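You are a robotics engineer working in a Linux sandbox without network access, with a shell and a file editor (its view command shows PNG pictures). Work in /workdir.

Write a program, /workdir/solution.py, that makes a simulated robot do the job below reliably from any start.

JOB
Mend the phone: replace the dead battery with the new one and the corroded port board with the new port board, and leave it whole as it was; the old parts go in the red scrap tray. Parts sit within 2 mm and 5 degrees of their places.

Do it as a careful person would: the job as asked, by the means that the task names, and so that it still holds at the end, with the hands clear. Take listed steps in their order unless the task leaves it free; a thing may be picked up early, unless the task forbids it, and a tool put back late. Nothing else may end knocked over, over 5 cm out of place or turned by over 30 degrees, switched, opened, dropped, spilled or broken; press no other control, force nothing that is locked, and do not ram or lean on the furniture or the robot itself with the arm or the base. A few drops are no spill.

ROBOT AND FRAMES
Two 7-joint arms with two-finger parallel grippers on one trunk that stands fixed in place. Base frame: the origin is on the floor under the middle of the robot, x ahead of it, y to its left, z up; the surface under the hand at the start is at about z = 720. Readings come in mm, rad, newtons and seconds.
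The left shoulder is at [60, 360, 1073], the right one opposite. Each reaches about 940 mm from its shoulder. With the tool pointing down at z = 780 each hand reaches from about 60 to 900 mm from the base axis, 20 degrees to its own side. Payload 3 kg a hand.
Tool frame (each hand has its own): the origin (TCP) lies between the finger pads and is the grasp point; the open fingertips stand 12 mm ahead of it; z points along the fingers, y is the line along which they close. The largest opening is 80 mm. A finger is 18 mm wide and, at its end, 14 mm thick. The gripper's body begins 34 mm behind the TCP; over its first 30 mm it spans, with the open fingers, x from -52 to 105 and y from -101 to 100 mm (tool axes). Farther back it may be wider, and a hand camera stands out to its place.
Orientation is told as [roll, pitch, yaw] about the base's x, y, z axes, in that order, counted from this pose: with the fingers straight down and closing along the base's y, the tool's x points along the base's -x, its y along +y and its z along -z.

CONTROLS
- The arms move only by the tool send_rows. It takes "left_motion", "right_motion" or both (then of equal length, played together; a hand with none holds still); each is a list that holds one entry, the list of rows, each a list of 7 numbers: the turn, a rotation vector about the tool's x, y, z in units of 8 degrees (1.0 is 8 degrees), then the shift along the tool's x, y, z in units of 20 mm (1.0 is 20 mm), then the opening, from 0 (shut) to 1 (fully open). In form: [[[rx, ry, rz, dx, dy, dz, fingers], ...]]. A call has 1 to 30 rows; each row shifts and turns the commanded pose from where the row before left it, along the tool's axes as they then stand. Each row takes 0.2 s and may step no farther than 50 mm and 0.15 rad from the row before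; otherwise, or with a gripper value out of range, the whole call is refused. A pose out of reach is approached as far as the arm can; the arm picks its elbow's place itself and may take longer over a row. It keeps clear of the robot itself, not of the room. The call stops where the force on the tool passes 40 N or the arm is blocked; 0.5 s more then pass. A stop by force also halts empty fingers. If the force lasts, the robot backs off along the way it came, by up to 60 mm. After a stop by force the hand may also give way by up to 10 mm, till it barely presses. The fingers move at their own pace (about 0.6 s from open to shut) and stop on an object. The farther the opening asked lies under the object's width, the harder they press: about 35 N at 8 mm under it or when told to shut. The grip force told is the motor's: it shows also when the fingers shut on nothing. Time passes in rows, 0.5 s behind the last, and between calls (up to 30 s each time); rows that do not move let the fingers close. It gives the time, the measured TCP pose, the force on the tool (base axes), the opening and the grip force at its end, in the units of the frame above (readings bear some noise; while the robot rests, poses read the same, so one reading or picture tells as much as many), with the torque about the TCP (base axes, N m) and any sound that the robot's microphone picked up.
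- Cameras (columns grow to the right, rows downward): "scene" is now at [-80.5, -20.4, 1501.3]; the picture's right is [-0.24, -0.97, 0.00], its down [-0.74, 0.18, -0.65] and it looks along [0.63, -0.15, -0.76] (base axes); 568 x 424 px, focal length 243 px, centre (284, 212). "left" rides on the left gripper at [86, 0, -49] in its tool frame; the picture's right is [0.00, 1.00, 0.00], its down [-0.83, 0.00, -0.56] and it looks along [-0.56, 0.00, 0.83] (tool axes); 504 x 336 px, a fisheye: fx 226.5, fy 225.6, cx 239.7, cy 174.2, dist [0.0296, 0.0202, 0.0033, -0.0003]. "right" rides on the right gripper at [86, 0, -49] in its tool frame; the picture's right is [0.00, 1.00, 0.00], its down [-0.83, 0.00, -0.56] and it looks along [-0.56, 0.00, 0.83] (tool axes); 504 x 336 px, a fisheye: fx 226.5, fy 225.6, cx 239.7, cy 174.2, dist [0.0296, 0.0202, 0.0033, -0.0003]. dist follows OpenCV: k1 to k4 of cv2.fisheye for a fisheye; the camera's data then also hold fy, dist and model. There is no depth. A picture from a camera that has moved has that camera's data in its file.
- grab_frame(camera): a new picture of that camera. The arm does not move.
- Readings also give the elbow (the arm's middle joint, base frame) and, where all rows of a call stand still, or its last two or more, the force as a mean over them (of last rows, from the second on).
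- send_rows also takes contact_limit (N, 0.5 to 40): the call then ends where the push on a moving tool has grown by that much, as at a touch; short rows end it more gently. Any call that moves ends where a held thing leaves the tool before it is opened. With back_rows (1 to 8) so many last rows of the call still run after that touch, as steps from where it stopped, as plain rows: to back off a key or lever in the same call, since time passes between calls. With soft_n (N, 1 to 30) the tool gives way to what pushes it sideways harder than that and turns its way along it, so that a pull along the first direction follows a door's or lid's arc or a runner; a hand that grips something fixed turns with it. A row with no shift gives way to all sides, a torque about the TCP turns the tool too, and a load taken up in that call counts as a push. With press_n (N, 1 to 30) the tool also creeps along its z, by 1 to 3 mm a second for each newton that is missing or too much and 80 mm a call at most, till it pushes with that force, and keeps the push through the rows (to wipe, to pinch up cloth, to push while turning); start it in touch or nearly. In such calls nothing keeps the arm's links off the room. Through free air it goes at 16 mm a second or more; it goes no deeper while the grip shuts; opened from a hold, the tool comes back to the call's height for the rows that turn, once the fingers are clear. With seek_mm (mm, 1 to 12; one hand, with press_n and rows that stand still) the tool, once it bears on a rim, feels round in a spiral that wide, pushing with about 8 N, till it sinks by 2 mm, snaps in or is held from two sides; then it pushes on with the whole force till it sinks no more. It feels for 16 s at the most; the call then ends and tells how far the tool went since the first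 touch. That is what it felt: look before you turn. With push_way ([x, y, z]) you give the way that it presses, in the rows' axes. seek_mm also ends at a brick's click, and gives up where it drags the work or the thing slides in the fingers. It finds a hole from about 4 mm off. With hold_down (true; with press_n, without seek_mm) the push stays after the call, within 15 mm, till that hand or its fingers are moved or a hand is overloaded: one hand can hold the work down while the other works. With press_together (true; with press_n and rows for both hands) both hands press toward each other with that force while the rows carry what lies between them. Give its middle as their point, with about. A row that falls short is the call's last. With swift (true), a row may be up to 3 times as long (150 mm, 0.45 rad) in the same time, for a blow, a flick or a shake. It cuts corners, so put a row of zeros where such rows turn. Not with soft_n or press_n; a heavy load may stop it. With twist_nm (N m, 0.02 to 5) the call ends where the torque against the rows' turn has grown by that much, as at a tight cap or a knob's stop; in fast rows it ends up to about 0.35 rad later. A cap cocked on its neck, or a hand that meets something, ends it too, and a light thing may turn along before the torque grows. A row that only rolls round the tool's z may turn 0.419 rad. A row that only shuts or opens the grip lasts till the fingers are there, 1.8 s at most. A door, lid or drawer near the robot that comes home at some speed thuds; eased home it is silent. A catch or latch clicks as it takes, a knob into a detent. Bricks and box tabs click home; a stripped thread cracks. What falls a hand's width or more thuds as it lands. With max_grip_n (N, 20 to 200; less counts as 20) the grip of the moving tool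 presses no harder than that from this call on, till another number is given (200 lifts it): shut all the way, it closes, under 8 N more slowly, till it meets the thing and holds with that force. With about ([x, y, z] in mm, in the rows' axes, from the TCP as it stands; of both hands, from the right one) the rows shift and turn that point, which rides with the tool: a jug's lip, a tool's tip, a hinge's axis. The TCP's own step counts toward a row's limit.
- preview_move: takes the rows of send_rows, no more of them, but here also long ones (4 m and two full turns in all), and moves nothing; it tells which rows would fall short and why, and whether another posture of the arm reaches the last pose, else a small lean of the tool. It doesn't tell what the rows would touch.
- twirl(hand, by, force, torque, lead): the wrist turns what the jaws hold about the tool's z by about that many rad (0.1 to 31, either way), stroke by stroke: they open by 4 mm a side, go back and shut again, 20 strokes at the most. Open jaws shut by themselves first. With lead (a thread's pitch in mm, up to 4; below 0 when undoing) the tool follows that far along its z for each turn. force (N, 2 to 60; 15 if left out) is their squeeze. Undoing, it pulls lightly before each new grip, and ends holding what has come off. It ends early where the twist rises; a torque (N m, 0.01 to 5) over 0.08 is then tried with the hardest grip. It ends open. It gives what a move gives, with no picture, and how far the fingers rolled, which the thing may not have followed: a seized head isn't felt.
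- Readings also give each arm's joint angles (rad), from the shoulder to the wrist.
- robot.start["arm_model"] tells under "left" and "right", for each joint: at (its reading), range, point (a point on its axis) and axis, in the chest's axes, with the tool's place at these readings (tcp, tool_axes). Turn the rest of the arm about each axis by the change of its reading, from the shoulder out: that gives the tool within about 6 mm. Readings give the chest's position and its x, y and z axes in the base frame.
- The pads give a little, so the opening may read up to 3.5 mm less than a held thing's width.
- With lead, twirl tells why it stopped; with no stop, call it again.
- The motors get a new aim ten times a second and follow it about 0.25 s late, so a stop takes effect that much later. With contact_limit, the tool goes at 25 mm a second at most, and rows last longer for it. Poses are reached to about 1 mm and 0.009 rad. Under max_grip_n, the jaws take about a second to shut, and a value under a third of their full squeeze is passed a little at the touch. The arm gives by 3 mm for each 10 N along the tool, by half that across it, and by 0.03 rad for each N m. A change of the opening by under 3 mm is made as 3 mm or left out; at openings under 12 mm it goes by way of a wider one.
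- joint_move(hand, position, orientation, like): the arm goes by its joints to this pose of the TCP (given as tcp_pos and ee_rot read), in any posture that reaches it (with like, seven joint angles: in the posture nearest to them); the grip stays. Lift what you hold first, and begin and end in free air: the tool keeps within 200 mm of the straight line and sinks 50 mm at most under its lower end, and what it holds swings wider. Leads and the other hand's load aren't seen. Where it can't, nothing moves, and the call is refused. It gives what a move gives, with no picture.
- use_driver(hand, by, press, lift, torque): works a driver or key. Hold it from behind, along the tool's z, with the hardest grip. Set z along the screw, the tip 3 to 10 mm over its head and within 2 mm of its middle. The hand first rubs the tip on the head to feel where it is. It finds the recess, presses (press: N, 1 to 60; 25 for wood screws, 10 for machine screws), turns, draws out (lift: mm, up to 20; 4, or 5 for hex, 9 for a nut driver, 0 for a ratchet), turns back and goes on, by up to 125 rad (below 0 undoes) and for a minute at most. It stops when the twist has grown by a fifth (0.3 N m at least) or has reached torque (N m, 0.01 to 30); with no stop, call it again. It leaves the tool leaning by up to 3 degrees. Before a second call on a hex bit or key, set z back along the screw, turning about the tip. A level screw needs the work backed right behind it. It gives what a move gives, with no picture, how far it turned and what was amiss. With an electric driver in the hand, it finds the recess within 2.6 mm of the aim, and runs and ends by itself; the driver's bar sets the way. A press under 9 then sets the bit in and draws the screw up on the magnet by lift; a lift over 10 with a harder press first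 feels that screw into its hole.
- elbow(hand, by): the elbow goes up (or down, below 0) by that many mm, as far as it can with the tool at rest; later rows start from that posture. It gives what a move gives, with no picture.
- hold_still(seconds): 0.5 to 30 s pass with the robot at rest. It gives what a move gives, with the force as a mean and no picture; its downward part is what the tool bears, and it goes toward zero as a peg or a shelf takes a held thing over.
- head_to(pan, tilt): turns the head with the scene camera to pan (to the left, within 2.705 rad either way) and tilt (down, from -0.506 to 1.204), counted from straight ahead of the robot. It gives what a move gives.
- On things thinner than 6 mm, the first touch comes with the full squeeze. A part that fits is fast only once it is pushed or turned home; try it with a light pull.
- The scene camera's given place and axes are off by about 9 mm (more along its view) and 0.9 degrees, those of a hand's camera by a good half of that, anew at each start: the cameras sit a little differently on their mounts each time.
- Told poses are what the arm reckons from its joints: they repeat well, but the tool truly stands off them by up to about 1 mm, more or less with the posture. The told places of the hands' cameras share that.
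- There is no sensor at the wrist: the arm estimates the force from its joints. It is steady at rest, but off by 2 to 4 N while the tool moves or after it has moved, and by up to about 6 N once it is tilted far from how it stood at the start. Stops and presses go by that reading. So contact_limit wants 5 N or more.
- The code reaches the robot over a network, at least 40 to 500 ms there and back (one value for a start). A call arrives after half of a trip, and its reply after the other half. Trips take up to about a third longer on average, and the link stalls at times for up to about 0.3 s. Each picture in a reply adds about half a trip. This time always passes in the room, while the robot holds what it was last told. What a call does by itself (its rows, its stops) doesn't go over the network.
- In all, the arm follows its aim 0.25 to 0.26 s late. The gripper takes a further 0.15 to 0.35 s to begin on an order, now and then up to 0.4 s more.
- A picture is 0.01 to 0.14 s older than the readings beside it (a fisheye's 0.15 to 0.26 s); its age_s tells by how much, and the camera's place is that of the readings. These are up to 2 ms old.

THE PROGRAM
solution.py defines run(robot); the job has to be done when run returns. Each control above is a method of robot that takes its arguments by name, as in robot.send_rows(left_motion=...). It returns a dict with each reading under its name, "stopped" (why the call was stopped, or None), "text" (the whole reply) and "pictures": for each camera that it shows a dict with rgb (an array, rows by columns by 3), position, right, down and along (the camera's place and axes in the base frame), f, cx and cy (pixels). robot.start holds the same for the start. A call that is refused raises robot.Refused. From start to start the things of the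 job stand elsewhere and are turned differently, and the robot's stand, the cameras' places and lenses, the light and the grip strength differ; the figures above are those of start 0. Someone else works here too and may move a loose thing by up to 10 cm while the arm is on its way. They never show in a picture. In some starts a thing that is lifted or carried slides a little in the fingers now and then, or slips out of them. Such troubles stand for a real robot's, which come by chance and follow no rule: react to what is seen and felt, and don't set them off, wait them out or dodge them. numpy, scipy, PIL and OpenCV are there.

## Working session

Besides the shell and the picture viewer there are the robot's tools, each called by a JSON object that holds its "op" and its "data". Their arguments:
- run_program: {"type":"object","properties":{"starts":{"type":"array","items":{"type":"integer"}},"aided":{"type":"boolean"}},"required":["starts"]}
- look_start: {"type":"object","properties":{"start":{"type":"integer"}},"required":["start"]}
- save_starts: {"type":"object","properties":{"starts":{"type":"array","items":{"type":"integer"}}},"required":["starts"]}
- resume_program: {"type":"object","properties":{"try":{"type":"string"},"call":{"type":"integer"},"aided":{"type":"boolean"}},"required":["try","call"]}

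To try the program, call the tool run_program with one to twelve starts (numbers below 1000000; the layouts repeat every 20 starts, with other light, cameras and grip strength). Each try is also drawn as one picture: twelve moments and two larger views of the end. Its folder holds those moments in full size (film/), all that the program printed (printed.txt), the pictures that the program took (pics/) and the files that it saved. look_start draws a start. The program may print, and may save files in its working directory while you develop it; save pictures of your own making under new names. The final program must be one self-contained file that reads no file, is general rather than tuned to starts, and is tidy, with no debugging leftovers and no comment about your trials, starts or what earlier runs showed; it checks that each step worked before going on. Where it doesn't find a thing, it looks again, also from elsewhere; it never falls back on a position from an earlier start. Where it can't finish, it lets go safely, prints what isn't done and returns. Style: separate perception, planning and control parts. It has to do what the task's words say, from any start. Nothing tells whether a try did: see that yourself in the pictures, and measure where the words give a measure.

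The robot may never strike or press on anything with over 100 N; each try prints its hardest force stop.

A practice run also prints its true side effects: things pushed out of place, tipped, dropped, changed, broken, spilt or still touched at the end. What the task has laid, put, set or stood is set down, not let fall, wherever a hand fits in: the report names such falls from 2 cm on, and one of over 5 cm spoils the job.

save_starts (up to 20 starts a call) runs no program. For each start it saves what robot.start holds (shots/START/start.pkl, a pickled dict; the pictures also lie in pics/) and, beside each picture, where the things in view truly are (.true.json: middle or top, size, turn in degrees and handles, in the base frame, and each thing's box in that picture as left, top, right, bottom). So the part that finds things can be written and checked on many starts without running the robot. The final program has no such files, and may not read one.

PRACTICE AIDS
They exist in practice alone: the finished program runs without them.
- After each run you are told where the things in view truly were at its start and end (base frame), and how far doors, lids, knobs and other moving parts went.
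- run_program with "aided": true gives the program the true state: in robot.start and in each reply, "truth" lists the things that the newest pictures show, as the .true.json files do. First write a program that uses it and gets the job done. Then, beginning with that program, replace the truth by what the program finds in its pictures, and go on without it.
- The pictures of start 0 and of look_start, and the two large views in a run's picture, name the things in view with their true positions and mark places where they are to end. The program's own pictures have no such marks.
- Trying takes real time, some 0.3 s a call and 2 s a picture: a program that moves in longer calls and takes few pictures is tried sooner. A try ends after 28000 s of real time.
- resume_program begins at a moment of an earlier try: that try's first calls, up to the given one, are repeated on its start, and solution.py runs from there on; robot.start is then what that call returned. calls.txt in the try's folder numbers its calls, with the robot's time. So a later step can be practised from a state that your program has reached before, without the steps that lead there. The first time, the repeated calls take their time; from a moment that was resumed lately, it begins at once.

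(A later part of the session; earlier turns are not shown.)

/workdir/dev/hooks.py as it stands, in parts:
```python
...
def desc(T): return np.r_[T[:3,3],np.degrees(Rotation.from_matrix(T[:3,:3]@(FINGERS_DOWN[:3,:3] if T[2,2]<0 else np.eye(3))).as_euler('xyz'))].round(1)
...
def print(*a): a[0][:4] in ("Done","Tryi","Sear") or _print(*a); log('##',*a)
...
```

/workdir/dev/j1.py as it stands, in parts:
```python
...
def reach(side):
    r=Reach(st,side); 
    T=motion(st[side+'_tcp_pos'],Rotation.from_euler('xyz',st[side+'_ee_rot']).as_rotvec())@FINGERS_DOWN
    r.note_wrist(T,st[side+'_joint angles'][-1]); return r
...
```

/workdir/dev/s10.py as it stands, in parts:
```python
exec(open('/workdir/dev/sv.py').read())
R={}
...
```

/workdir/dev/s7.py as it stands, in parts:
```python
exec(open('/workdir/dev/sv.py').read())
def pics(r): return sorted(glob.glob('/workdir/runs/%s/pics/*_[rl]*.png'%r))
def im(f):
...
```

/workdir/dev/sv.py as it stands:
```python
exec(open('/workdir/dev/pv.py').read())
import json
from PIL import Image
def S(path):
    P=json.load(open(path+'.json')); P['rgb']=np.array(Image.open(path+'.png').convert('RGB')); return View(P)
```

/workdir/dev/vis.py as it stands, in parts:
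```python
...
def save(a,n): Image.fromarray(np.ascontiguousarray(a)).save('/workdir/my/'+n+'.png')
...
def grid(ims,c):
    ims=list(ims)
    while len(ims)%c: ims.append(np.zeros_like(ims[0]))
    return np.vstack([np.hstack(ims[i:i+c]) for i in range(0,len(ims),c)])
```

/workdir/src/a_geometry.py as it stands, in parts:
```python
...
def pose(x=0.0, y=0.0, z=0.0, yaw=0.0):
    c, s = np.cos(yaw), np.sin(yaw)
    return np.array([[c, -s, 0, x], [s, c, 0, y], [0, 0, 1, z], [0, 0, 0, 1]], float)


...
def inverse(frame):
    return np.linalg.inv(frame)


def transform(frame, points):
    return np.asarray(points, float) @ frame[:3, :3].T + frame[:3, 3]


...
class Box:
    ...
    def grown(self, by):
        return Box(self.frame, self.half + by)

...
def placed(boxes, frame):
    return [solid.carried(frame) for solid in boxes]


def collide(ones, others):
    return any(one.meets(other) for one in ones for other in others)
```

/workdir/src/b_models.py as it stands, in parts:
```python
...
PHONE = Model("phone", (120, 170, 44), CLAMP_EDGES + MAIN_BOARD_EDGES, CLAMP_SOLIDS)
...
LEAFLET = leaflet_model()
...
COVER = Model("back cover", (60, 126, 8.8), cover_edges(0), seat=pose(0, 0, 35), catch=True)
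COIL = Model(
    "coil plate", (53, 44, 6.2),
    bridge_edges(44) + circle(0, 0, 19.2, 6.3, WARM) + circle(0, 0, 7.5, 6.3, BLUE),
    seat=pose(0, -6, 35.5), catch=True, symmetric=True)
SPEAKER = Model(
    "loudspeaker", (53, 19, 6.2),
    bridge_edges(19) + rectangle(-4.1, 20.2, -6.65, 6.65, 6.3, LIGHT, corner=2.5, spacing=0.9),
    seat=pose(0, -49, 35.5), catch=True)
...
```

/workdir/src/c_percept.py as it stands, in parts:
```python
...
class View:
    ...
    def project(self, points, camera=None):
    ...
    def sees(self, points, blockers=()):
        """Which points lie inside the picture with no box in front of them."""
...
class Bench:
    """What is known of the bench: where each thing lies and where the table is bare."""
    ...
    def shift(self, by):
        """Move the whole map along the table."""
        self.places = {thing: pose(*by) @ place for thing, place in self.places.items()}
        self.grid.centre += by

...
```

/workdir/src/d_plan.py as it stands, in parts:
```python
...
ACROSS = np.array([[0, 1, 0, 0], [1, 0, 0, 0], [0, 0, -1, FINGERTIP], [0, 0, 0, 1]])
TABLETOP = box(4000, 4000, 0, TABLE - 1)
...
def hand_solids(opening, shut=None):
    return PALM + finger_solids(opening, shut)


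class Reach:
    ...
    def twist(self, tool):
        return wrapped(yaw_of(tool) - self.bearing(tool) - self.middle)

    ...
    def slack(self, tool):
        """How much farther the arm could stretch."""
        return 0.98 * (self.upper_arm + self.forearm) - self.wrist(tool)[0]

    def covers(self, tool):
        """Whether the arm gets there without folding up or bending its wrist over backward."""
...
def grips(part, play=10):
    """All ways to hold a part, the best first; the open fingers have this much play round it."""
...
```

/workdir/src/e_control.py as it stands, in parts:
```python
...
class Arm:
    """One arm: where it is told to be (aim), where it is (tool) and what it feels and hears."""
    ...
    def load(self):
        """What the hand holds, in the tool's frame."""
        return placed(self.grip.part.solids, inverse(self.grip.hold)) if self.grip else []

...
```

View /workdir/runs/030_start604/film.png

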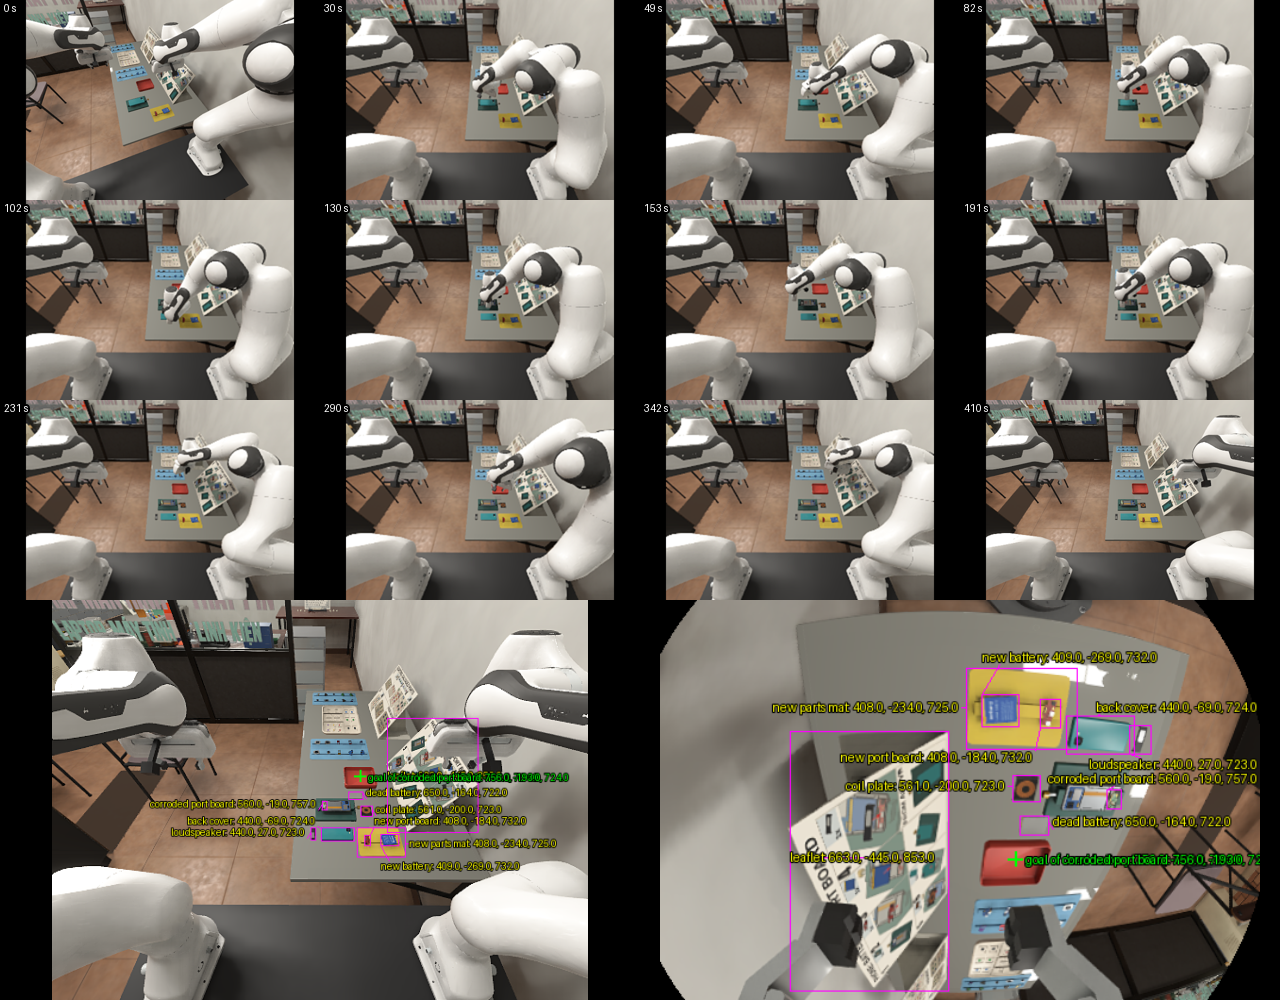

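View /workdir/runs/030_start605/film.png

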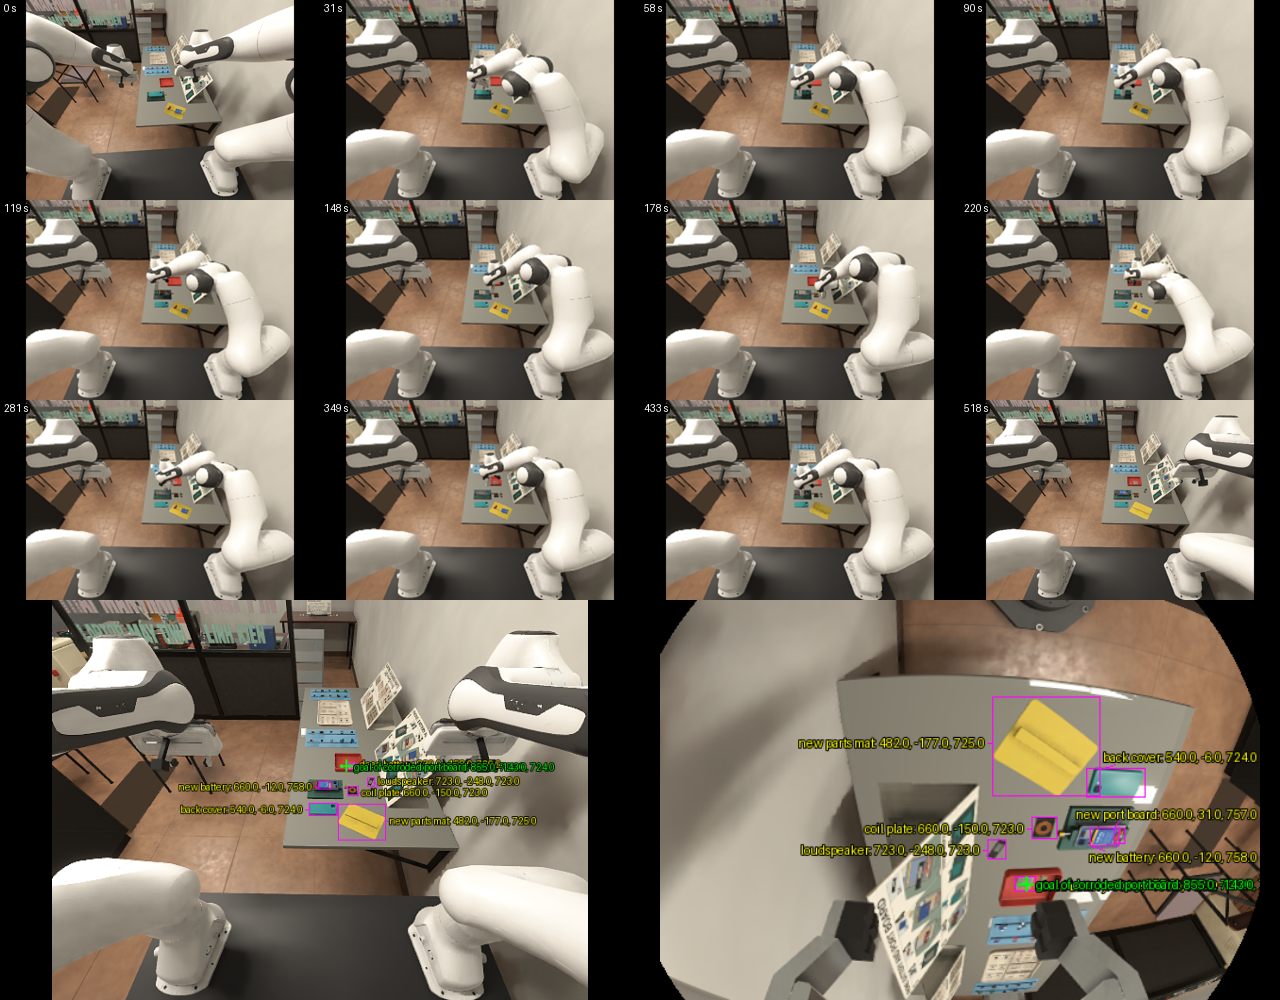

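```bash
cd /workdir; cat dev/pv.py; cat > dev/t1.py <<'E'
exec(open('/workdir/dev/sv.py').read())
def pics(r): return sorted(glob.glob('/workdir/runs/%s/pics/*_[rl]*.png'%r))
def im(f):
    a=np.ascontiguousarray(np.array(Image.open(f).convert('RGB'))[::-1,::-1]); cv2.putText(a,f.split('start')[1].replace('/pics/',' ')[:-4],(6,20),0,.6,(255,255,0),2); return a
E
cat > dev/t2.py <<'E'
exec(open('/workdir/dev/t1.py').read())
p=pics('030_start604'); print([f[-13:-10] for f in p])
save(grid([im(f) for f in p[24:33]],3),'a')
p=pics('030_start605'); print([f[-13:-10] for f in p])
save(grid([im(f) for f in p[-12:]],3),'b')
E
python3 dev/t2.py
```

```text
import pickle, glob, sys
for f in ('a_geometry','b_models','c_percept','d_plan','e_control','f_job'): exec(open('/workdir/src/%s.py'%f).read())
from vis import save, grid, big, load
np.set_printoptions(suppress=True,linewidth=170,precision=2)
def fingers(T,op):
    return placed([b for s in (1,-1) for b in (box(24,20,-12,14.5,y=s*(op/2+7.5)),box(30,44,-40,-2,y=s*(op/2+20)))],T)
def V(f,mount=NOMINAL_MOUNT):
    P=load('/workdir/runs/'+f+'.pkl'); T=np.eye(4); T[:3,:3]=P['R']; T[:3,3]=P['tcp']
    v=View(P,T,mount,fingers(T,P['open'])); v.P=P; v.name=f; return v
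def desc(T): return np.r_[T[:3,3],np.degrees(Rotation.from_matrix(T[:3,:3]).as_euler('xyz'))].round(2)
def draw(v,items,s=3,pad=15,size=None):
    im=big(np.clip(v.rgb,0,255).astype(np.uint8),s); allp=[]
    for m,T in items:
        M=match_edges(v,m,T,1.5); uv=v.project(transform(T,M.points)); allp.append(uv); ok=(abs(M.misses(v,T))<1)&(M.weights>0)
        for q,o in zip(uv,ok): cv2.circle(im,tuple(np.rint((q+.5)*s-.5).astype(int).tolist()),1,(0,255,0) if o else (255,0,255),-1)
    if size:
        c=np.concatenate(allp); c=(c.max(0)+c.min(0))/2*s if len(c) else np.array([250,170])*s
        im=cv2.getRectSubPix(im,size,tuple(np.rint(c)+.5))
    return im[::-1,::-1]
def peredge(model,obs,usez=True):
    """obs: list of (view,pose). per edge offset and dz"""
    for e in model.edges:
        m=Model('',model.size,[e],model.solids); rows=[];b=[]
        ring=np.ptp(e.normals[:,0])>1
        for v,T in obs:
            M=match_edges(v,m,T,3)
            if not len(M.points): continue
            d=np.linalg.norm(e.points[None,:,-1,:2]-M.points[:,None,:2],axis=2).argmin(1); N=e.normals[d]; r=M.misses(v,T)
            J=[(EdgeMatches(M.points+dd*.1,M.pixels,M.normals,M.weights).misses(v,T)-r)*10 for dd in [N,np.array([0,0,1.])]+([np.array([1.,0,0]),np.array([0,1.,0])] if ring else [])]
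            k=M.weights>.3; rows.append(np.array(J).T[k]); b.append(r[k])
        if not rows: print('none'); continue
        A=np.concatenate(rows);b=np.concatenate(b)
        o=least_squares(lambda x:np.r_[A@x+b,x[1]*(.3 if usez else 100)],np.zeros(A.shape[1]),loss='soft_l1',f_scale=.3)
        print(e.points[:,-1].mean(0).round(1),'ring' if ring else e.normals[0,:2].round(),'off,dz',o.x.round(2),'n',len(b),'res %.2f -> %.2f'%(np.median(abs(b)),np.median(abs(o.fun))))
MODELS={m.name:m for m in (COVER,COIL,SPEAKER,NEW_BATTERY,DEAD_BATTERY,NEW_BOARD,OLD_BOARD,LEAFLET,*HOLDERS)}
def W(run,n,mount=None):
    P=load('/workdir/runs/%s/p%03d.pkl'%(run,n)); v=View(P,P['tool'],P['mount'] if mount is None else mount,[Box(*b) for b in P['blockers']]); v.P=P; return v
def B(v):
    b=Bench.__new__(Bench); b.unseen=[]; b.places={MODELS[k]:p for k,p in v.P['state']['places'].items()}; return b
['/00', '000', '009', '012', '016', '020', '023', '027', '031', '042', '045', '049', '052', '069', '072', '076', '079', '096', '099', '102', '106', '121', '125', '128', '132', '143', '146', '150', '153', '157', '162', '165', '169', '172', '176', '180', '184', '187', '191', '194', '199', '202', '207', '211', '215', '219', '222', '226', '230', '233']
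['/00', '000', '009', '012', '016', '020', '023', '027', '031', '041', '044', '048', '051', '068', '071', '075', '078', '095', '098', '102', '106', '122', '125', '128', '132', '141', '148', '156', '159', '163', '166', '180', '184', '187', '190', '201', '207', '215', '219', '222', '225', '228', '231', '241', '249', '252', '255', '258', '261', '265', '274', '284', '287', '290', '293', '303', '306', '309', '312', '316', '319', '322', '325']
```

View /workdir/my/a.png

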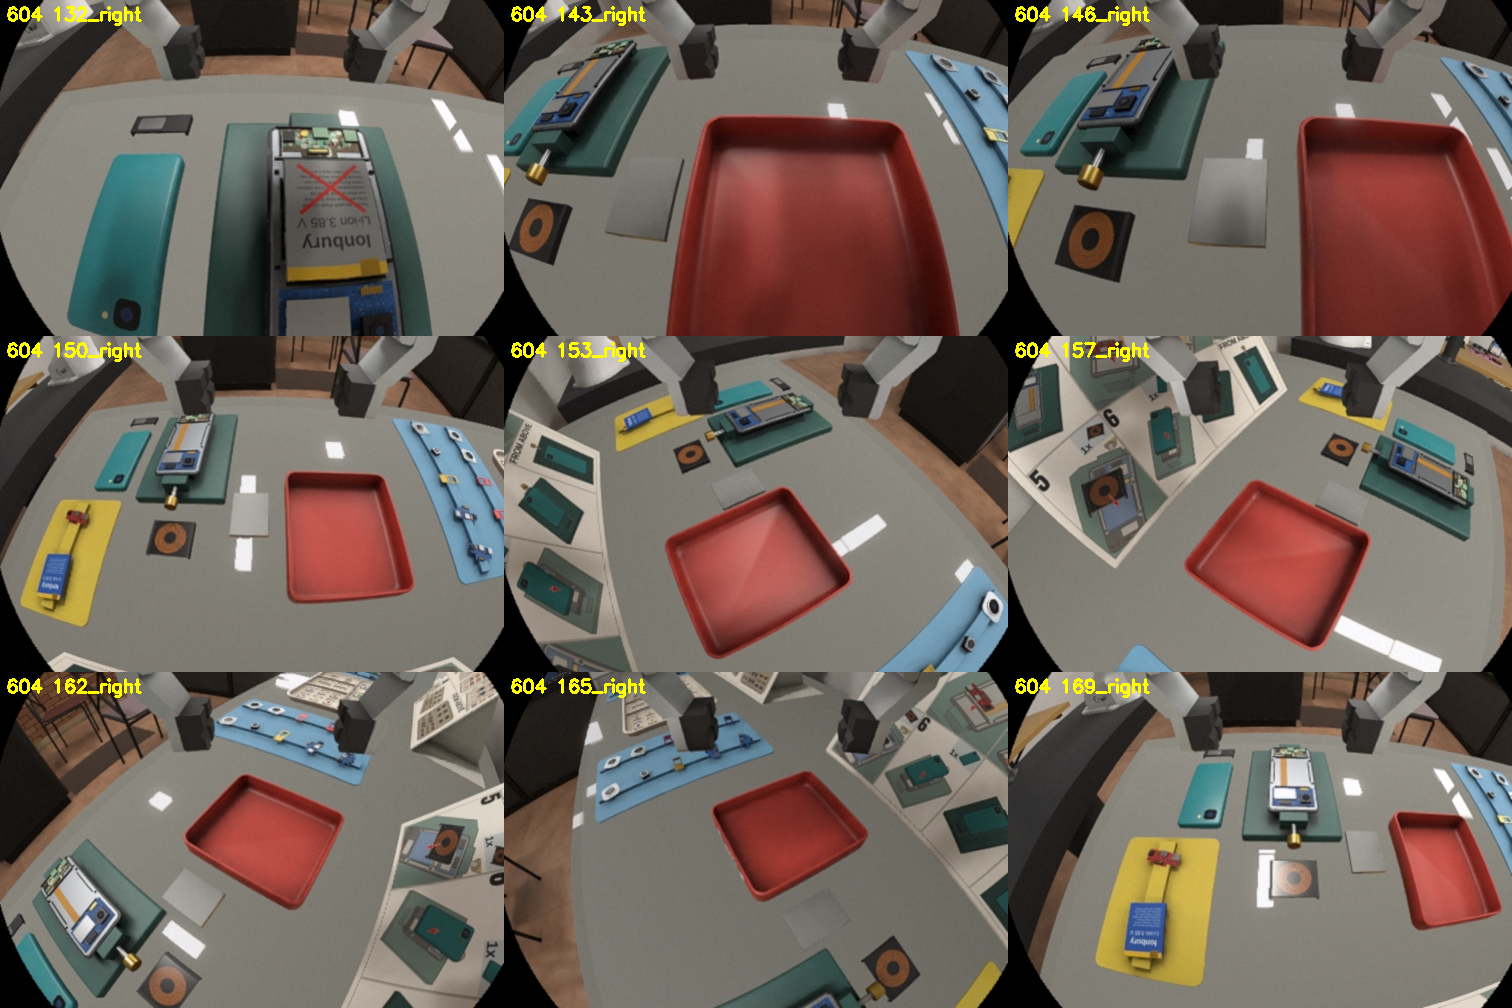

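View /workdir/my/b.png

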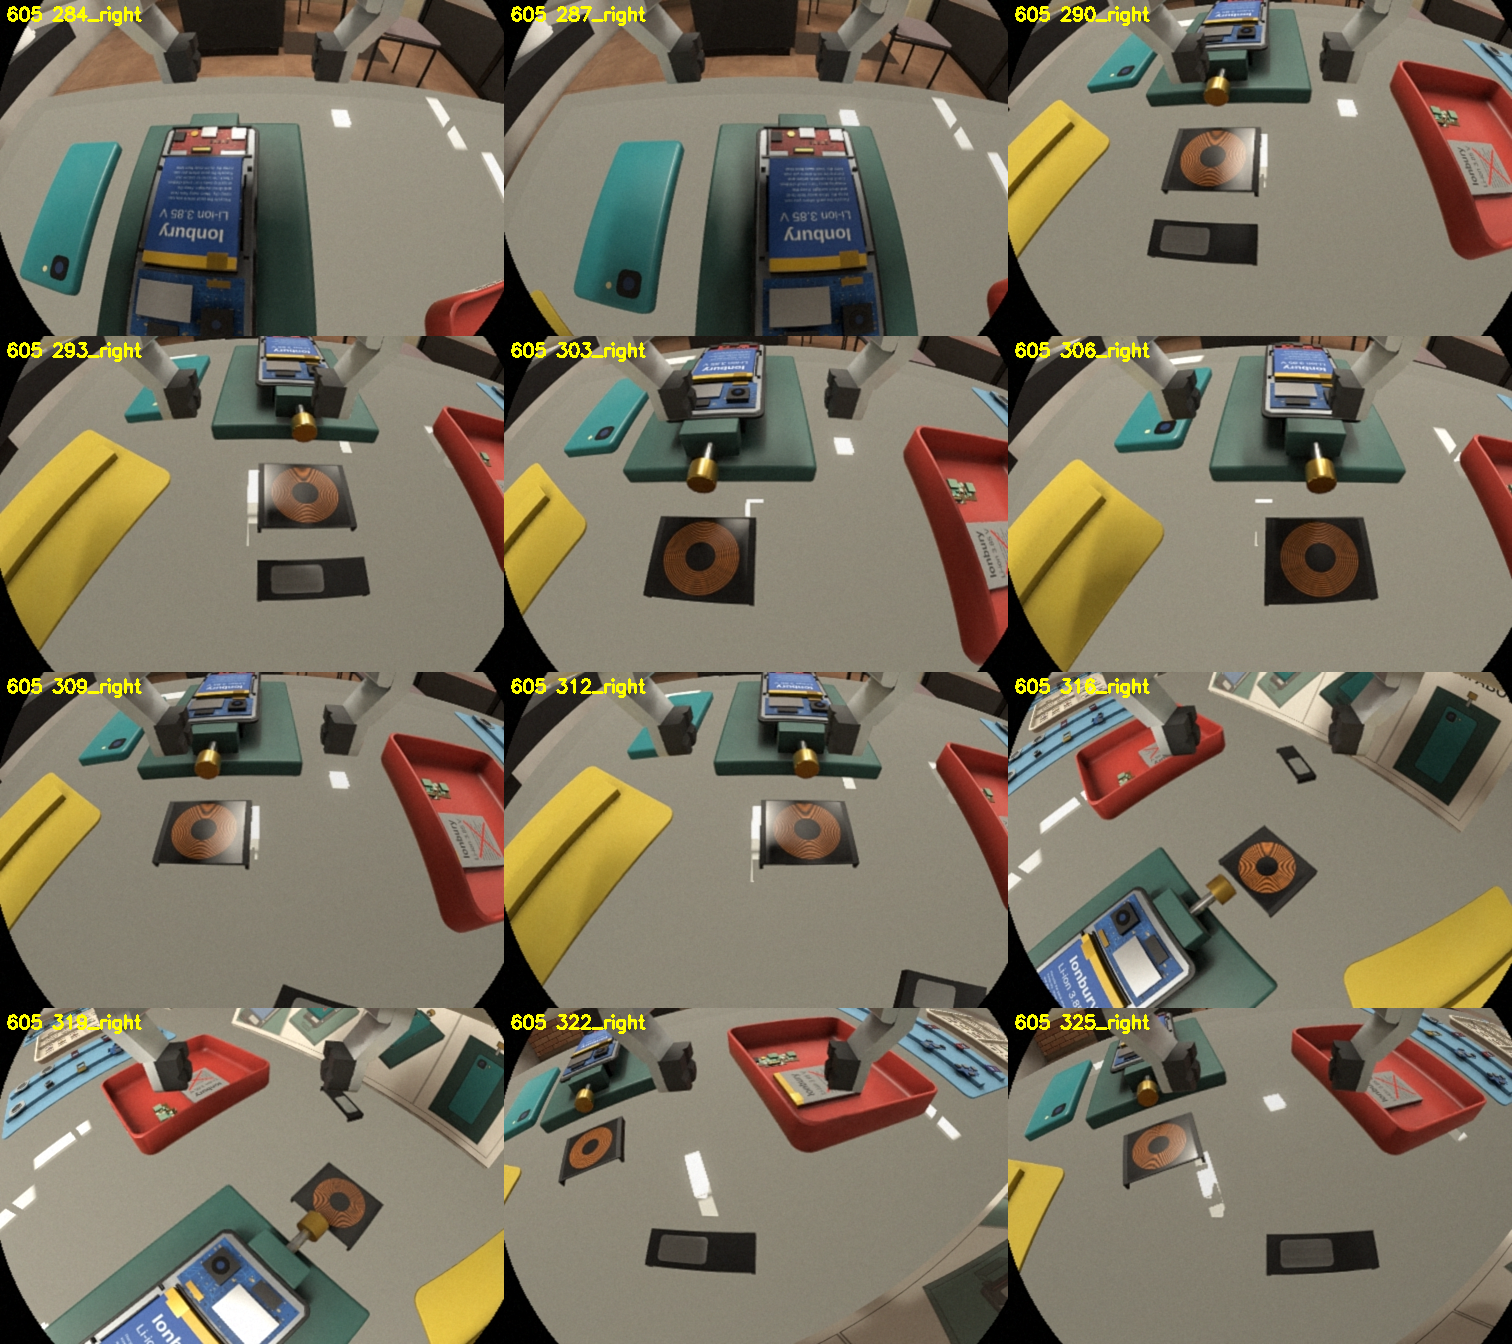

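```bash
cd /workdir; cat dev/h2.py | head -50; cat > dev/t3.py <<'E'
exec(open('/workdir/dev/t1.py').read())
import time
st=pickle.load(open('/workdir/shots/5/start.pkl','rb'))
class R: start=st
arms=[Arm(R,'right'),Arm(R,'left')]
b=Bench(S('/workdir/runs/030_start605/pics/005_scene'))
for k,p in b.places.items(): print(k.name,desc(p))
b.shift(np.array([660,-18])-b.places[PHONE][:2,3])
print(desc(b.places[LEAFLET]))
b.places[SPEAKER]=pose(723,-248,720,np.radians(157))
b.places[COIL]=pose(660,-150,720,np.pi); b.places[COVER]=pose(540,-6,720,np.pi)
print(transform(inverse(b.places[LEAFLET]),b.places[SPEAKER][:3,3]))
for a in arms:
  for g in grips(SPEAKER):
    if g.deeper or abs(g.hold[1,3])>7 and g.plain: continue
    T=b.places[SPEAKER]@g.hold
    hits=[(k.name,i) for k,p in b.places.items() if k is not SPEAKER for i,s in enumerate(placed(hand_solids(g.opening,g.width),T)) if collide([s],[q.grown(k.berth) for q in placed(k.solids,p)])]
    if np.allclose((g.hold@inverse(ACROSS))[:2,3],0): print(a.side,desc(g.hold@inverse(ACROSS)),a.reach.covers(T),round(a.reach.slack(T)),round(a.reach.twist(T),2),hits,collide(placed(hand_solids(g.opening,g.width),T),[TABLETOP]))
E
python3 dev/t3.py
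```

```text
from g4 import *
import time
ims=[]
def outline(im,grid,b,col,s=2):
    q=transform(b.frame,np.array([[-1,-1,1],[1,-1,1],[1,1,1],[-1,1,1]])*b.half); i,j=grid.index(q)
    cv2.polylines(im,[np.c_[j,i].astype(np.int32)*s],True,col,1)
for n in range(20):
    d=truth(n); st=load('/workdir/shots/%d/start.pkl'%n); v=View(st['pictures']['scene']); t=time.time()
    try: b=Bench(v)
    except Failed as e: print(n,e); continue
    im,_=v.from_above(b.grid,TABLE); im=np.clip(im,0,255); im[(b.margins>15)]=im[(b.margins>15)]*[.7,1,.7]; im=big(im.astype(np.uint8),2)
    PH=at_height(TP(d['back cover']),720); b.shift((PH-b.places[PHONE])[:2,3]); b.note(PHONE,PH)
    o='%d %.0fs'%(n,time.time()-t); t=time.time()
    if 'leaflet' in d and LEAFLET in b.places: o+=' leaf %s'%desc(inverse(at_height(TP(d['leaflet']),720)@pose(y=-96.5))@b.places[LEAFLET])[[0,1,5]].round()
    b.places[TRAY]=TP(d['red scrap tray']); b.places[NEW_BATTERY]=TP(d['new battery']); b.places[NEW_BOARD]=TP(d['new port board'])
    class R: start=st
    arms=[Arm(R,'right'),Arm(R,'left')]; rs=[a.reach for a in arms]
    if n==7: rs=rs[::-1]
    for w,p,g in STEPS[:10]:
        try: r,grip,stage,sp=vars(plan_transfer(b,rs,p,g,[])).values()
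        except Failed as e: o+=' FAIL '+str(e); continue
        if r is rs[1]: rs=rs[::-1]
        b.note(p,b.rested(p,sp)); h=desc(grip.hold@inverse(ACROSS))
        o+=' |%s%s %s %s'%('R' if r is arms[0].reach else 'L','' if stage is g else '!',h[[1,2,3,5]].round().astype(int) if abs(h[[1,3,5]]).max()>1 or h[2]>2 else '', desc(inverse(PH)@sp)[[0,1,4,5]].round().astype(int) if stage is not SEAT else '')
        outline(im,b.grid,p.solids[0].carried(sp),(255,0,255))
    if LEAFLET in b.places: outline(im,b.grid,LEAFLET.solids[0].carried(b.places[LEAFLET]),(0,0,255))
    print(o,'%.0fs'%(time.time()-t)); ims.append(im[::-1,::-1])
save(grid(ims,4),'a')
phone [669.73 -23.77 720.     0.     0.   178.76]
scrap tray [ 866.34 -152.08  720.      0.      0.     -0.81]
mat of new parts [ 487.18 -180.05  720.      0.      0.    -30.27]
leaflet [ 762.76 -310.81  720.      0.      0.    178.75]
back cover [669.73 -23.77 755.     0.     0.   178.76]
coil plate [669.86 -17.77 755.5    0.     0.   178.76]
loudspeaker [670.79  25.22 755.5    0.     0.   178.76]
dead battery [669.86 -17.77 755.5    0.     0.   178.76]
corroded port board [670.79  25.22 755.5    0.     0.   178.76]
new battery [ 487.18 -180.05  730.      0.      0.    178.76]
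new port board [ 487.18 -180.05  730.      0.      0.    178.76]
[ 753.03 -305.04  720.      0.      0.    178.75]
[ 31.26 -56.37   0.  ]
right [0.  0.  1.8 0.  0.  0. ] True 106 0.22 [('leaflet', 0), ('leaflet', 1)] False
right [  0.    0.    1.8   0.    0.  180. ] False 106 -2.92 [('leaflet', 0)] False
right [ 0.   0.   1.8  0.   0.  90. ] True 106 1.79 [('leaflet', 0), ('leaflet', 1)] False
right [  0.    0.    1.8   0.    0.  -90. ] True 106 -1.35 [('leaflet', 0)] False
right [ 0.    0.    4.5  17.19  0.    0.  ] True 70 0.21 [('leaflet', 1)] False
right [  0.     0.     4.5   17.19   0.   180.  ] False 133 -2.92 [('leaflet', 0)] False
right [ 0.    0.    4.5  17.19  0.   90.  ] True 149 1.79 [('leaflet', 0)] False
right [  0.     0.     4.5   17.19   0.   -90.  ] True 52 -1.35 [('leaflet', 0)] False
right [  0.     0.     4.5  -17.19   0.     0.  ] True 133 0.22 [('leaflet', 0), ('leaflet', 1)] False
right [  0.     0.     4.5  -17.19   0.   180.  ] False 70 -2.93 [('scrap tray', 1)] False
right [  0.     0.     4.5  -17.19   0.    90.  ] True 52 1.79 [('leaflet', 0), ('leaflet', 1)] False
right [  0.     0.     4.5  -17.19   0.   -90.  ] True 149 -1.36 [('leaflet', 0)] False
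right [ 0.    0.    6.75 31.51  0.    0.  ] True 35 0.21 [('scrap tray', 0)] False
right [  0.     0.     6.75  31.51   0.   180.  ] False 146 -2.92 [('leaflet', 0)] False
right [ 0.    0.    6.75 31.51  0.   90.  ] True 171 1.78 [('leaflet', 0)] False
right [  0.     0.     6.75  31.51   0.   -90.  ] True 2 -1.35 [('scrap tray', 0), ('leaflet', 0)] False
right [  0.     0.     6.75 -31.51   0.     0.  ] True 146 0.23 [('leaflet', 0), ('leaflet', 1)] True
right [  0.     0.     6.75 -31.51   0.   180.  ] False 35 -2.93 [('scrap tray', 0), ('scrap tray', 1)] True
right [  0.     0.     6.75 -31.51   0.    90.  ] True 2 1.79 [('scrap tray', 0), ('leaflet', 0), ('leaflet', 1)] True
right [  0.     0.     6.75 -31.51   0.   -90.  ] True 171 -1.36 [('leaflet', 0)] True
left [0.  0.  1.8 0.  0.  0. ] False -117 2.7 [('leaflet', 0), ('leaflet', 1)] False
left [  0.    0.    1.8   0.    0.  180. ] False -117 -0.44 [('leaflet', 0)] False
left [ 0.   0.   1.8  0.   0.  90. ] False -117 -2.01 [('leaflet', 0), ('leaflet', 1)] False
left [  0.    0.    1.8   0.    0.  -90. ] False -117 1.13 [('leaflet', 0)] False
left [ 0.    0.    4.5  17.19  0.    0.  ] False -101 2.7 [('leaflet', 1)] False
left [  0.     0.     4.5   17.19   0.   180.  ] False -141 -0.44 [('leaflet', 0)] False
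left [ 0.    0.    4.5  17.19  0.   90.  ] False -67 -2.01 [('leaflet', 0)] False
left [  0.     0.     4.5   17.19   0.   -90.  ] False -179 1.13 [('leaflet', 0)] False
left [  0.     0.     4.5  -17.19   0.     0.  ] False -141 2.7 [('leaflet', 0), ('leaflet', 1)] False
left [  0.     0.     4.5  -17.19   0.   180.  ] False -101 -0.45 [('scrap tray', 1)] False
left [  0.     0.     4.5  -17.19   0.    90.  ] False -179 -2.01 [('leaflet', 0), ('leaflet', 1)] False
left [  0.     0.     4.5  -17.19   0.   -90.  ] False -67 1.13 [('leaflet', 0)] False
left [ 0.    0.    6.75 31.51  0.    0.  ] False -93 2.69 [('scrap tray', 0)] False
left [  0.     0.     6.75  31.51   0.   180.  ] False -165 -0.44 [('leaflet', 0)] False
left [ 0.    0.    6.75 31.51  0.   90.  ] False -38 -2.01 [('leaflet', 0)] False
left [  0.     0.     6.75  31.51   0.   -90.  ] False -234 1.13 [('scrap tray', 0), ('leaflet', 0)] False
left [  0.     0.     6.75 -31.51   0.     0.  ] False -165 2.71 [('leaflet', 0), ('leaflet', 1)] True
left [  0.     0.     6.75 -31.51   0.   180.  ] False -93 -0.45 [('scrap tray', 0), ('scrap tray', 1)] True
left [  0.     0.     6.75 -31.51   0.    90.  ] False -234 -2.02 [('scrap tray', 0), ('leaflet', 0), ('leaflet', 1)] True
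left [  0.     0.     6.75 -31.51   0.   -90.  ] False -38 1.13 [('leaflet', 0)] True
```

```bash
cd /workdir; cat dev/stress.py dev/crowd.py; for k in 212 210 215 201; do echo == $k; grep -n -E "truth|Search|Stopped" runs/019_start$k/log.txt | tail -5; ls runs/019_start$k/p*.pkl | wc -l; done; cat dev/vis.py; cat dev/ed.py
```

```text
# ---- practice only: drop the load at random
_rng=[None]; _dropped=set()
_getattr=Spy.__getattr__
def _ga(s,k):
    f=_getattr(s,k)
    if k!='send_rows': return f
    def call(**kw):
        if _rng[0] is None: _rng[0]=np.random.default_rng(int(s.start['pictures']['scene']['rgb'].sum()))
        rng=_rng[0]; g=REP[0].arm.grip; h=[x for x in kw if x.endswith('_motion')][0]; rows=kw[h][0]
        far=np.abs(np.array(rows)[:,3:5]).sum()*20>60
        if g and far and 'contact_limit' not in kw and STEP[0] not in _dropped:
            _dropped.add(STEP[0])
            if rng.random()<0.6:
                i=int(rng.integers(0,max(1,len(rows)-2))); rows=[list(r) for r in rows[:i+4]]
                for r in rows[i:]: r[6]=(g.width+6)/80
                log('   DROP',g.part.name); f(**{h:[rows]}); d=f(**{h:[[[0]*6+[(g.width-12)/80]]*3]})
                d['stopped']='stopped: dropped'; return d
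        return f(**kw)
    return call
Spy.__getattr__=_ga
STEP=[0]
_wrap(Repair,'persist',lambda *a:STEP.__setitem__(0,STEP[0]+1))

# ---- practice only: slide one parked part up to another, and forget it
_adv3=Repair.advance; _crowded=[]
def _crowd(s):
    rng=np.random.default_rng(int(s.robot.start['pictures']['scene']['rgb'].sum())+2); b=s.bench
    for k in range(6000):
        i,j=rng.permutation(3)[:2]; mover,victim=(COVER,COIL,SPEAKER)[i],(COVER,COIL,SPEAKER)[j]
        if i>j and k<4000: continue
        a=rng.uniform(0,6.3); d=rng.uniform(30,105); shift=pose(d*np.cos(a),d*np.sin(a)); place=b.places[mover]; body=mover.solids[0].carried(place)
        g=next(grips(victim))
        if not collide([body.carried(shift).grown([-5,-5,0])],placed(finger_solids(g.opening),b.places[victim]@g.hold)): continue
        start=levelled(place@pose(z=mover.height))@ACROSS; obs=b.solids(without=mover)
        solids=[*hand_solids(0),body.grown([1,1,-1]).carried(inverse(start))]
        if all(fits(s.arm.reach,t,solids,obs) for t in s.arm.reach.path(start,shift@start,5)):
            log('   DRAG-CROWD',mover.name,'to',victim.name,round(d)); s.drag(mover,start,shift); b.places[mover]=place; return
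    log('   DRAG-CROWD none')
def _adv4(s,part,goal):
    if part is DEAD_BATTERY and not _crowded: _crowded.append(1); _crowd(s)
    return _adv3(s,part,goal)
Repair.advance=_adv4
== 212
158:   truth loudspeaker [439.  79. 723. 180.   0.]
177:   truth dead battery [560. -12. 767. 180.   0.]
180:   truth dead battery [657. -66. 722.  -3. 180.]
189:## Searching for the dead battery.
301:## Stopped: the dead battery is nowhere to be seen.
61
== 210
216:   truth dead battery [ 831. -234.  726.   90.    0.]
236:   truth corroded port board [ 660.  -69.  766. -180.    0.]
239:   truth corroded port board [ 745.  -75.  722. -102.  180.]
248:## Searching for the corroded port board.
455:## Stopped: the corroded port board is nowhere to be seen.
107
== 215
54:   truth back cover [440.  54. 725. 180.   0.]
74:   truth coil plate [ 560.  -13.  768. -180.    0.]
77:   truth coil plate [ 556. -167.  723.  174.  180.]
86:## Searching for the coil plate.
231:## Stopped: the coil plate is nowhere to be seen.
58
== 201
312:## Searching for the loudspeaker.
329:   truth corroded port board [ 560.  -69.  759. -179.    4.]
332:   truth corroded port board [ 560.  -69.  757. -180.    0.]
340:   truth loudspeaker [ 573. -203.  749. -179.  157.]
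350:## Stopped: the loudspeaker did not get to its place.
78
import numpy as np, cv2, pickle
from PIL import Image
def load(p): return pickle.load(open(p,'rb'))
def project(P,X):
    X=np.asarray(X,float)-P['position']
    x=X@P['right'];y=X@P['down'];z=X@P['along']
    if P.get('model')=='fisheye':
        r=np.hypot(x,y)+1e-12; th=np.arctan2(r,z); k=P['dist']; t2=th*th
        td=th*(1+t2*(k[0]+t2*(k[1]+t2*(k[2]+t2*k[3]))))
        return np.stack([P['cx']+P['f']*td*x/r,P['cy']+P['fy']*td*y/r],-1)
    return np.stack([P['cx']+P['f']*x/z,P['cy']+P['f']*y/z],-1)
def ray(P,uv):
    uv=np.asarray(uv,float)
    x=(uv[...,0]-P['cx'])/P['f'];y=(uv[...,1]-P['cy'])/P.get('fy',P['f'])
    if P.get('model')=='fisheye':
        td=np.hypot(x,y)+1e-12; th=td.copy(); k=P['dist']
        for i in range(20):
            t2=th*th; th=td/(1+t2*(k[0]+t2*(k[1]+t2*(k[2]+t2*k[3]))))
        v=np.stack([np.sin(th)*x/td,np.sin(th)*y/td,np.cos(th)],-1)
    else:
        v=np.stack([x,y,np.ones_like(x)],-1); v/=np.linalg.norm(v,axis=-1,keepdims=True)
    return v@np.array([P['right'],P['down'],P['along']])
def onplane(P,uv,z):
    r=ray(P,uv); return P['position']+r*((z-P['position'][2])/r[...,2])[...,None]
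def warp(P,o,ex,ey,w,h,s):
    u,v=np.meshgrid((np.arange(int(w*s))+.5)/s-w/2,(np.arange(int(h*s))+.5)/s-h/2)
    X=np.array(o,float)+u[...,None]*np.array(ex,float)+v[...,None]*np.array(ey,float)
    uv=project(P,X).astype(np.float32)
    return cv2.remap(P['rgb'],uv[...,0],uv[...,1],cv2.INTER_CUBIC)
def save(a,n): Image.fromarray(np.ascontiguousarray(a)).save('/workdir/my/'+n+'.png')
def big(a,s=2): return cv2.resize(a,None,fx=s,fy=s,interpolation=cv2.INTER_CUBIC)
def grid(ims,c):
    ims=list(ims)
    while len(ims)%c: ims.append(np.zeros_like(ims[0]))
    return np.vstack([np.hstack(ims[i:i+c]) for i in range(0,len(ims),c)])
def sub(p,*pairs):
    p='/workdir/'+p; s=open(p).read()
    for a,b in zip(pairs[::2],pairs[1::2]):
        assert s.count(a)==1,(p,a,s.count(a)); s=s.replace(a,b)
    open(p,'w').write(s)
def between(p,a,b,new):
    p='/workdir/'+p; s=open(p).read(); i=s.index(a); j=s.index(b,i) if b else len(s)
    open(p,'w').write(s[:i]+new+s[j:])
```

```bash
cd /workdir; cat > dev/t4.py <<'E'
exec(open('/workdir/dev/t1.py').read())
ims=[]
for run,n0,c in (('019_start212',0,(657,-66,722)),('019_start210',0,(745,-75,722)),('019_start215',0,(556,-167,723)),('019_start201',0,None)):
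    name={'212':'dead battery','210':'corroded port board','215':'coil plate','201':'loudspeaker'}[run[-3:]]
    L=[]
    for f in sorted(glob.glob('/workdir/runs/%s/p*.pkl'%run)):
        v=W(run,int(f[-7:-4])); t=v.P['truth'].get(name)
        if t is None or t[4]<120: continue
        p=np.array([t[:3]])
        if v.sees(p)[0]: L.append((np.linalg.norm(p-v.camera[:3,3]),int(f[-7:-4]),v,p))
    L.sort(key=lambda l:l[0]); print(run,[(round(l[0]),l[1]) for l in L[:8]])
    for l in (L[:4]+L[-1:]*4)[:4]:
        v=l[2]; uv=v.project(l[3])[0]; ims.append(big(cv2.getRectSubPix(v.rgb.astype(np.uint8),(150,130),tuple(uv)),2.5)[::-1,::-1])
save(grid(ims,4),'a')
E
python3 dev/t4.py; python3 - <<'E'
import pickle,numpy as np
np.set_printoptions(suppress=True,precision=3,linewidth=150)
st=pickle.load(open('/workdir/shots/5/start.pkl','rb'))
for s in ('left','right'):
    m=st['arm_model'][s]
    for k,v in m.items(): print(s,k,np.array(v).round(2).tolist())
E
```

```text
019_start212 [(168, 137), (172, 135), (251, 157), (253, 190), (255, 182), (259, 197), (261, 155), (263, 147)]
019_start210 [(117, 299), (123, 185), (123, 293), (125, 224), (126, 187), (126, 226), (128, 295), (129, 301)]
019_start215 [(107, 65), (111, 63), (163, 121), (166, 94), (169, 77), (188, 130), (191, 84), (198, 123)]
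019_start201 [(106, 99), (111, 101), (123, 210), (123, 104), (125, 106), (126, 133), (143, 135), (150, 110)]
left at [0.36, 0.02, 0.11, 2.32, -0.0, 0.8, 0.47]
left range [[-2.86, 2.86], [-1.73, 1.73], [-2.86, 2.86], [0.1, 3.04], [-2.86, 2.86], [-0.58, 3.12], [-3.65, 2.08]]
left point [[60.0, 360.0, 0.0], [60.0, 360.0, 0.0], [67.2, 357.3, 315.9], [140.7, 319.8, 313.9], [436.8, 168.4, 104.9], [436.8, 168.4, 104.9], [515.1, 128.2, -2.0]]
left axis [[0.0, 0.0, -1.0], [0.35, 0.94, 0.0], [-0.02, 0.01, -1.0], [0.45, 0.89, -0.0], [-0.64, 0.33, 0.7], [0.46, 0.89, 0.0], [-0.0, -0.0, 1.0]]Traceback (most recent call last):
  File "<stdin>", line 6, in <module>
numpy._core._exceptions._UFuncOutputCastingError: Cannot cast ufunc 'multiply' output from dtype('float64') to dtype('bool') with casting rule 'same_kind'
```

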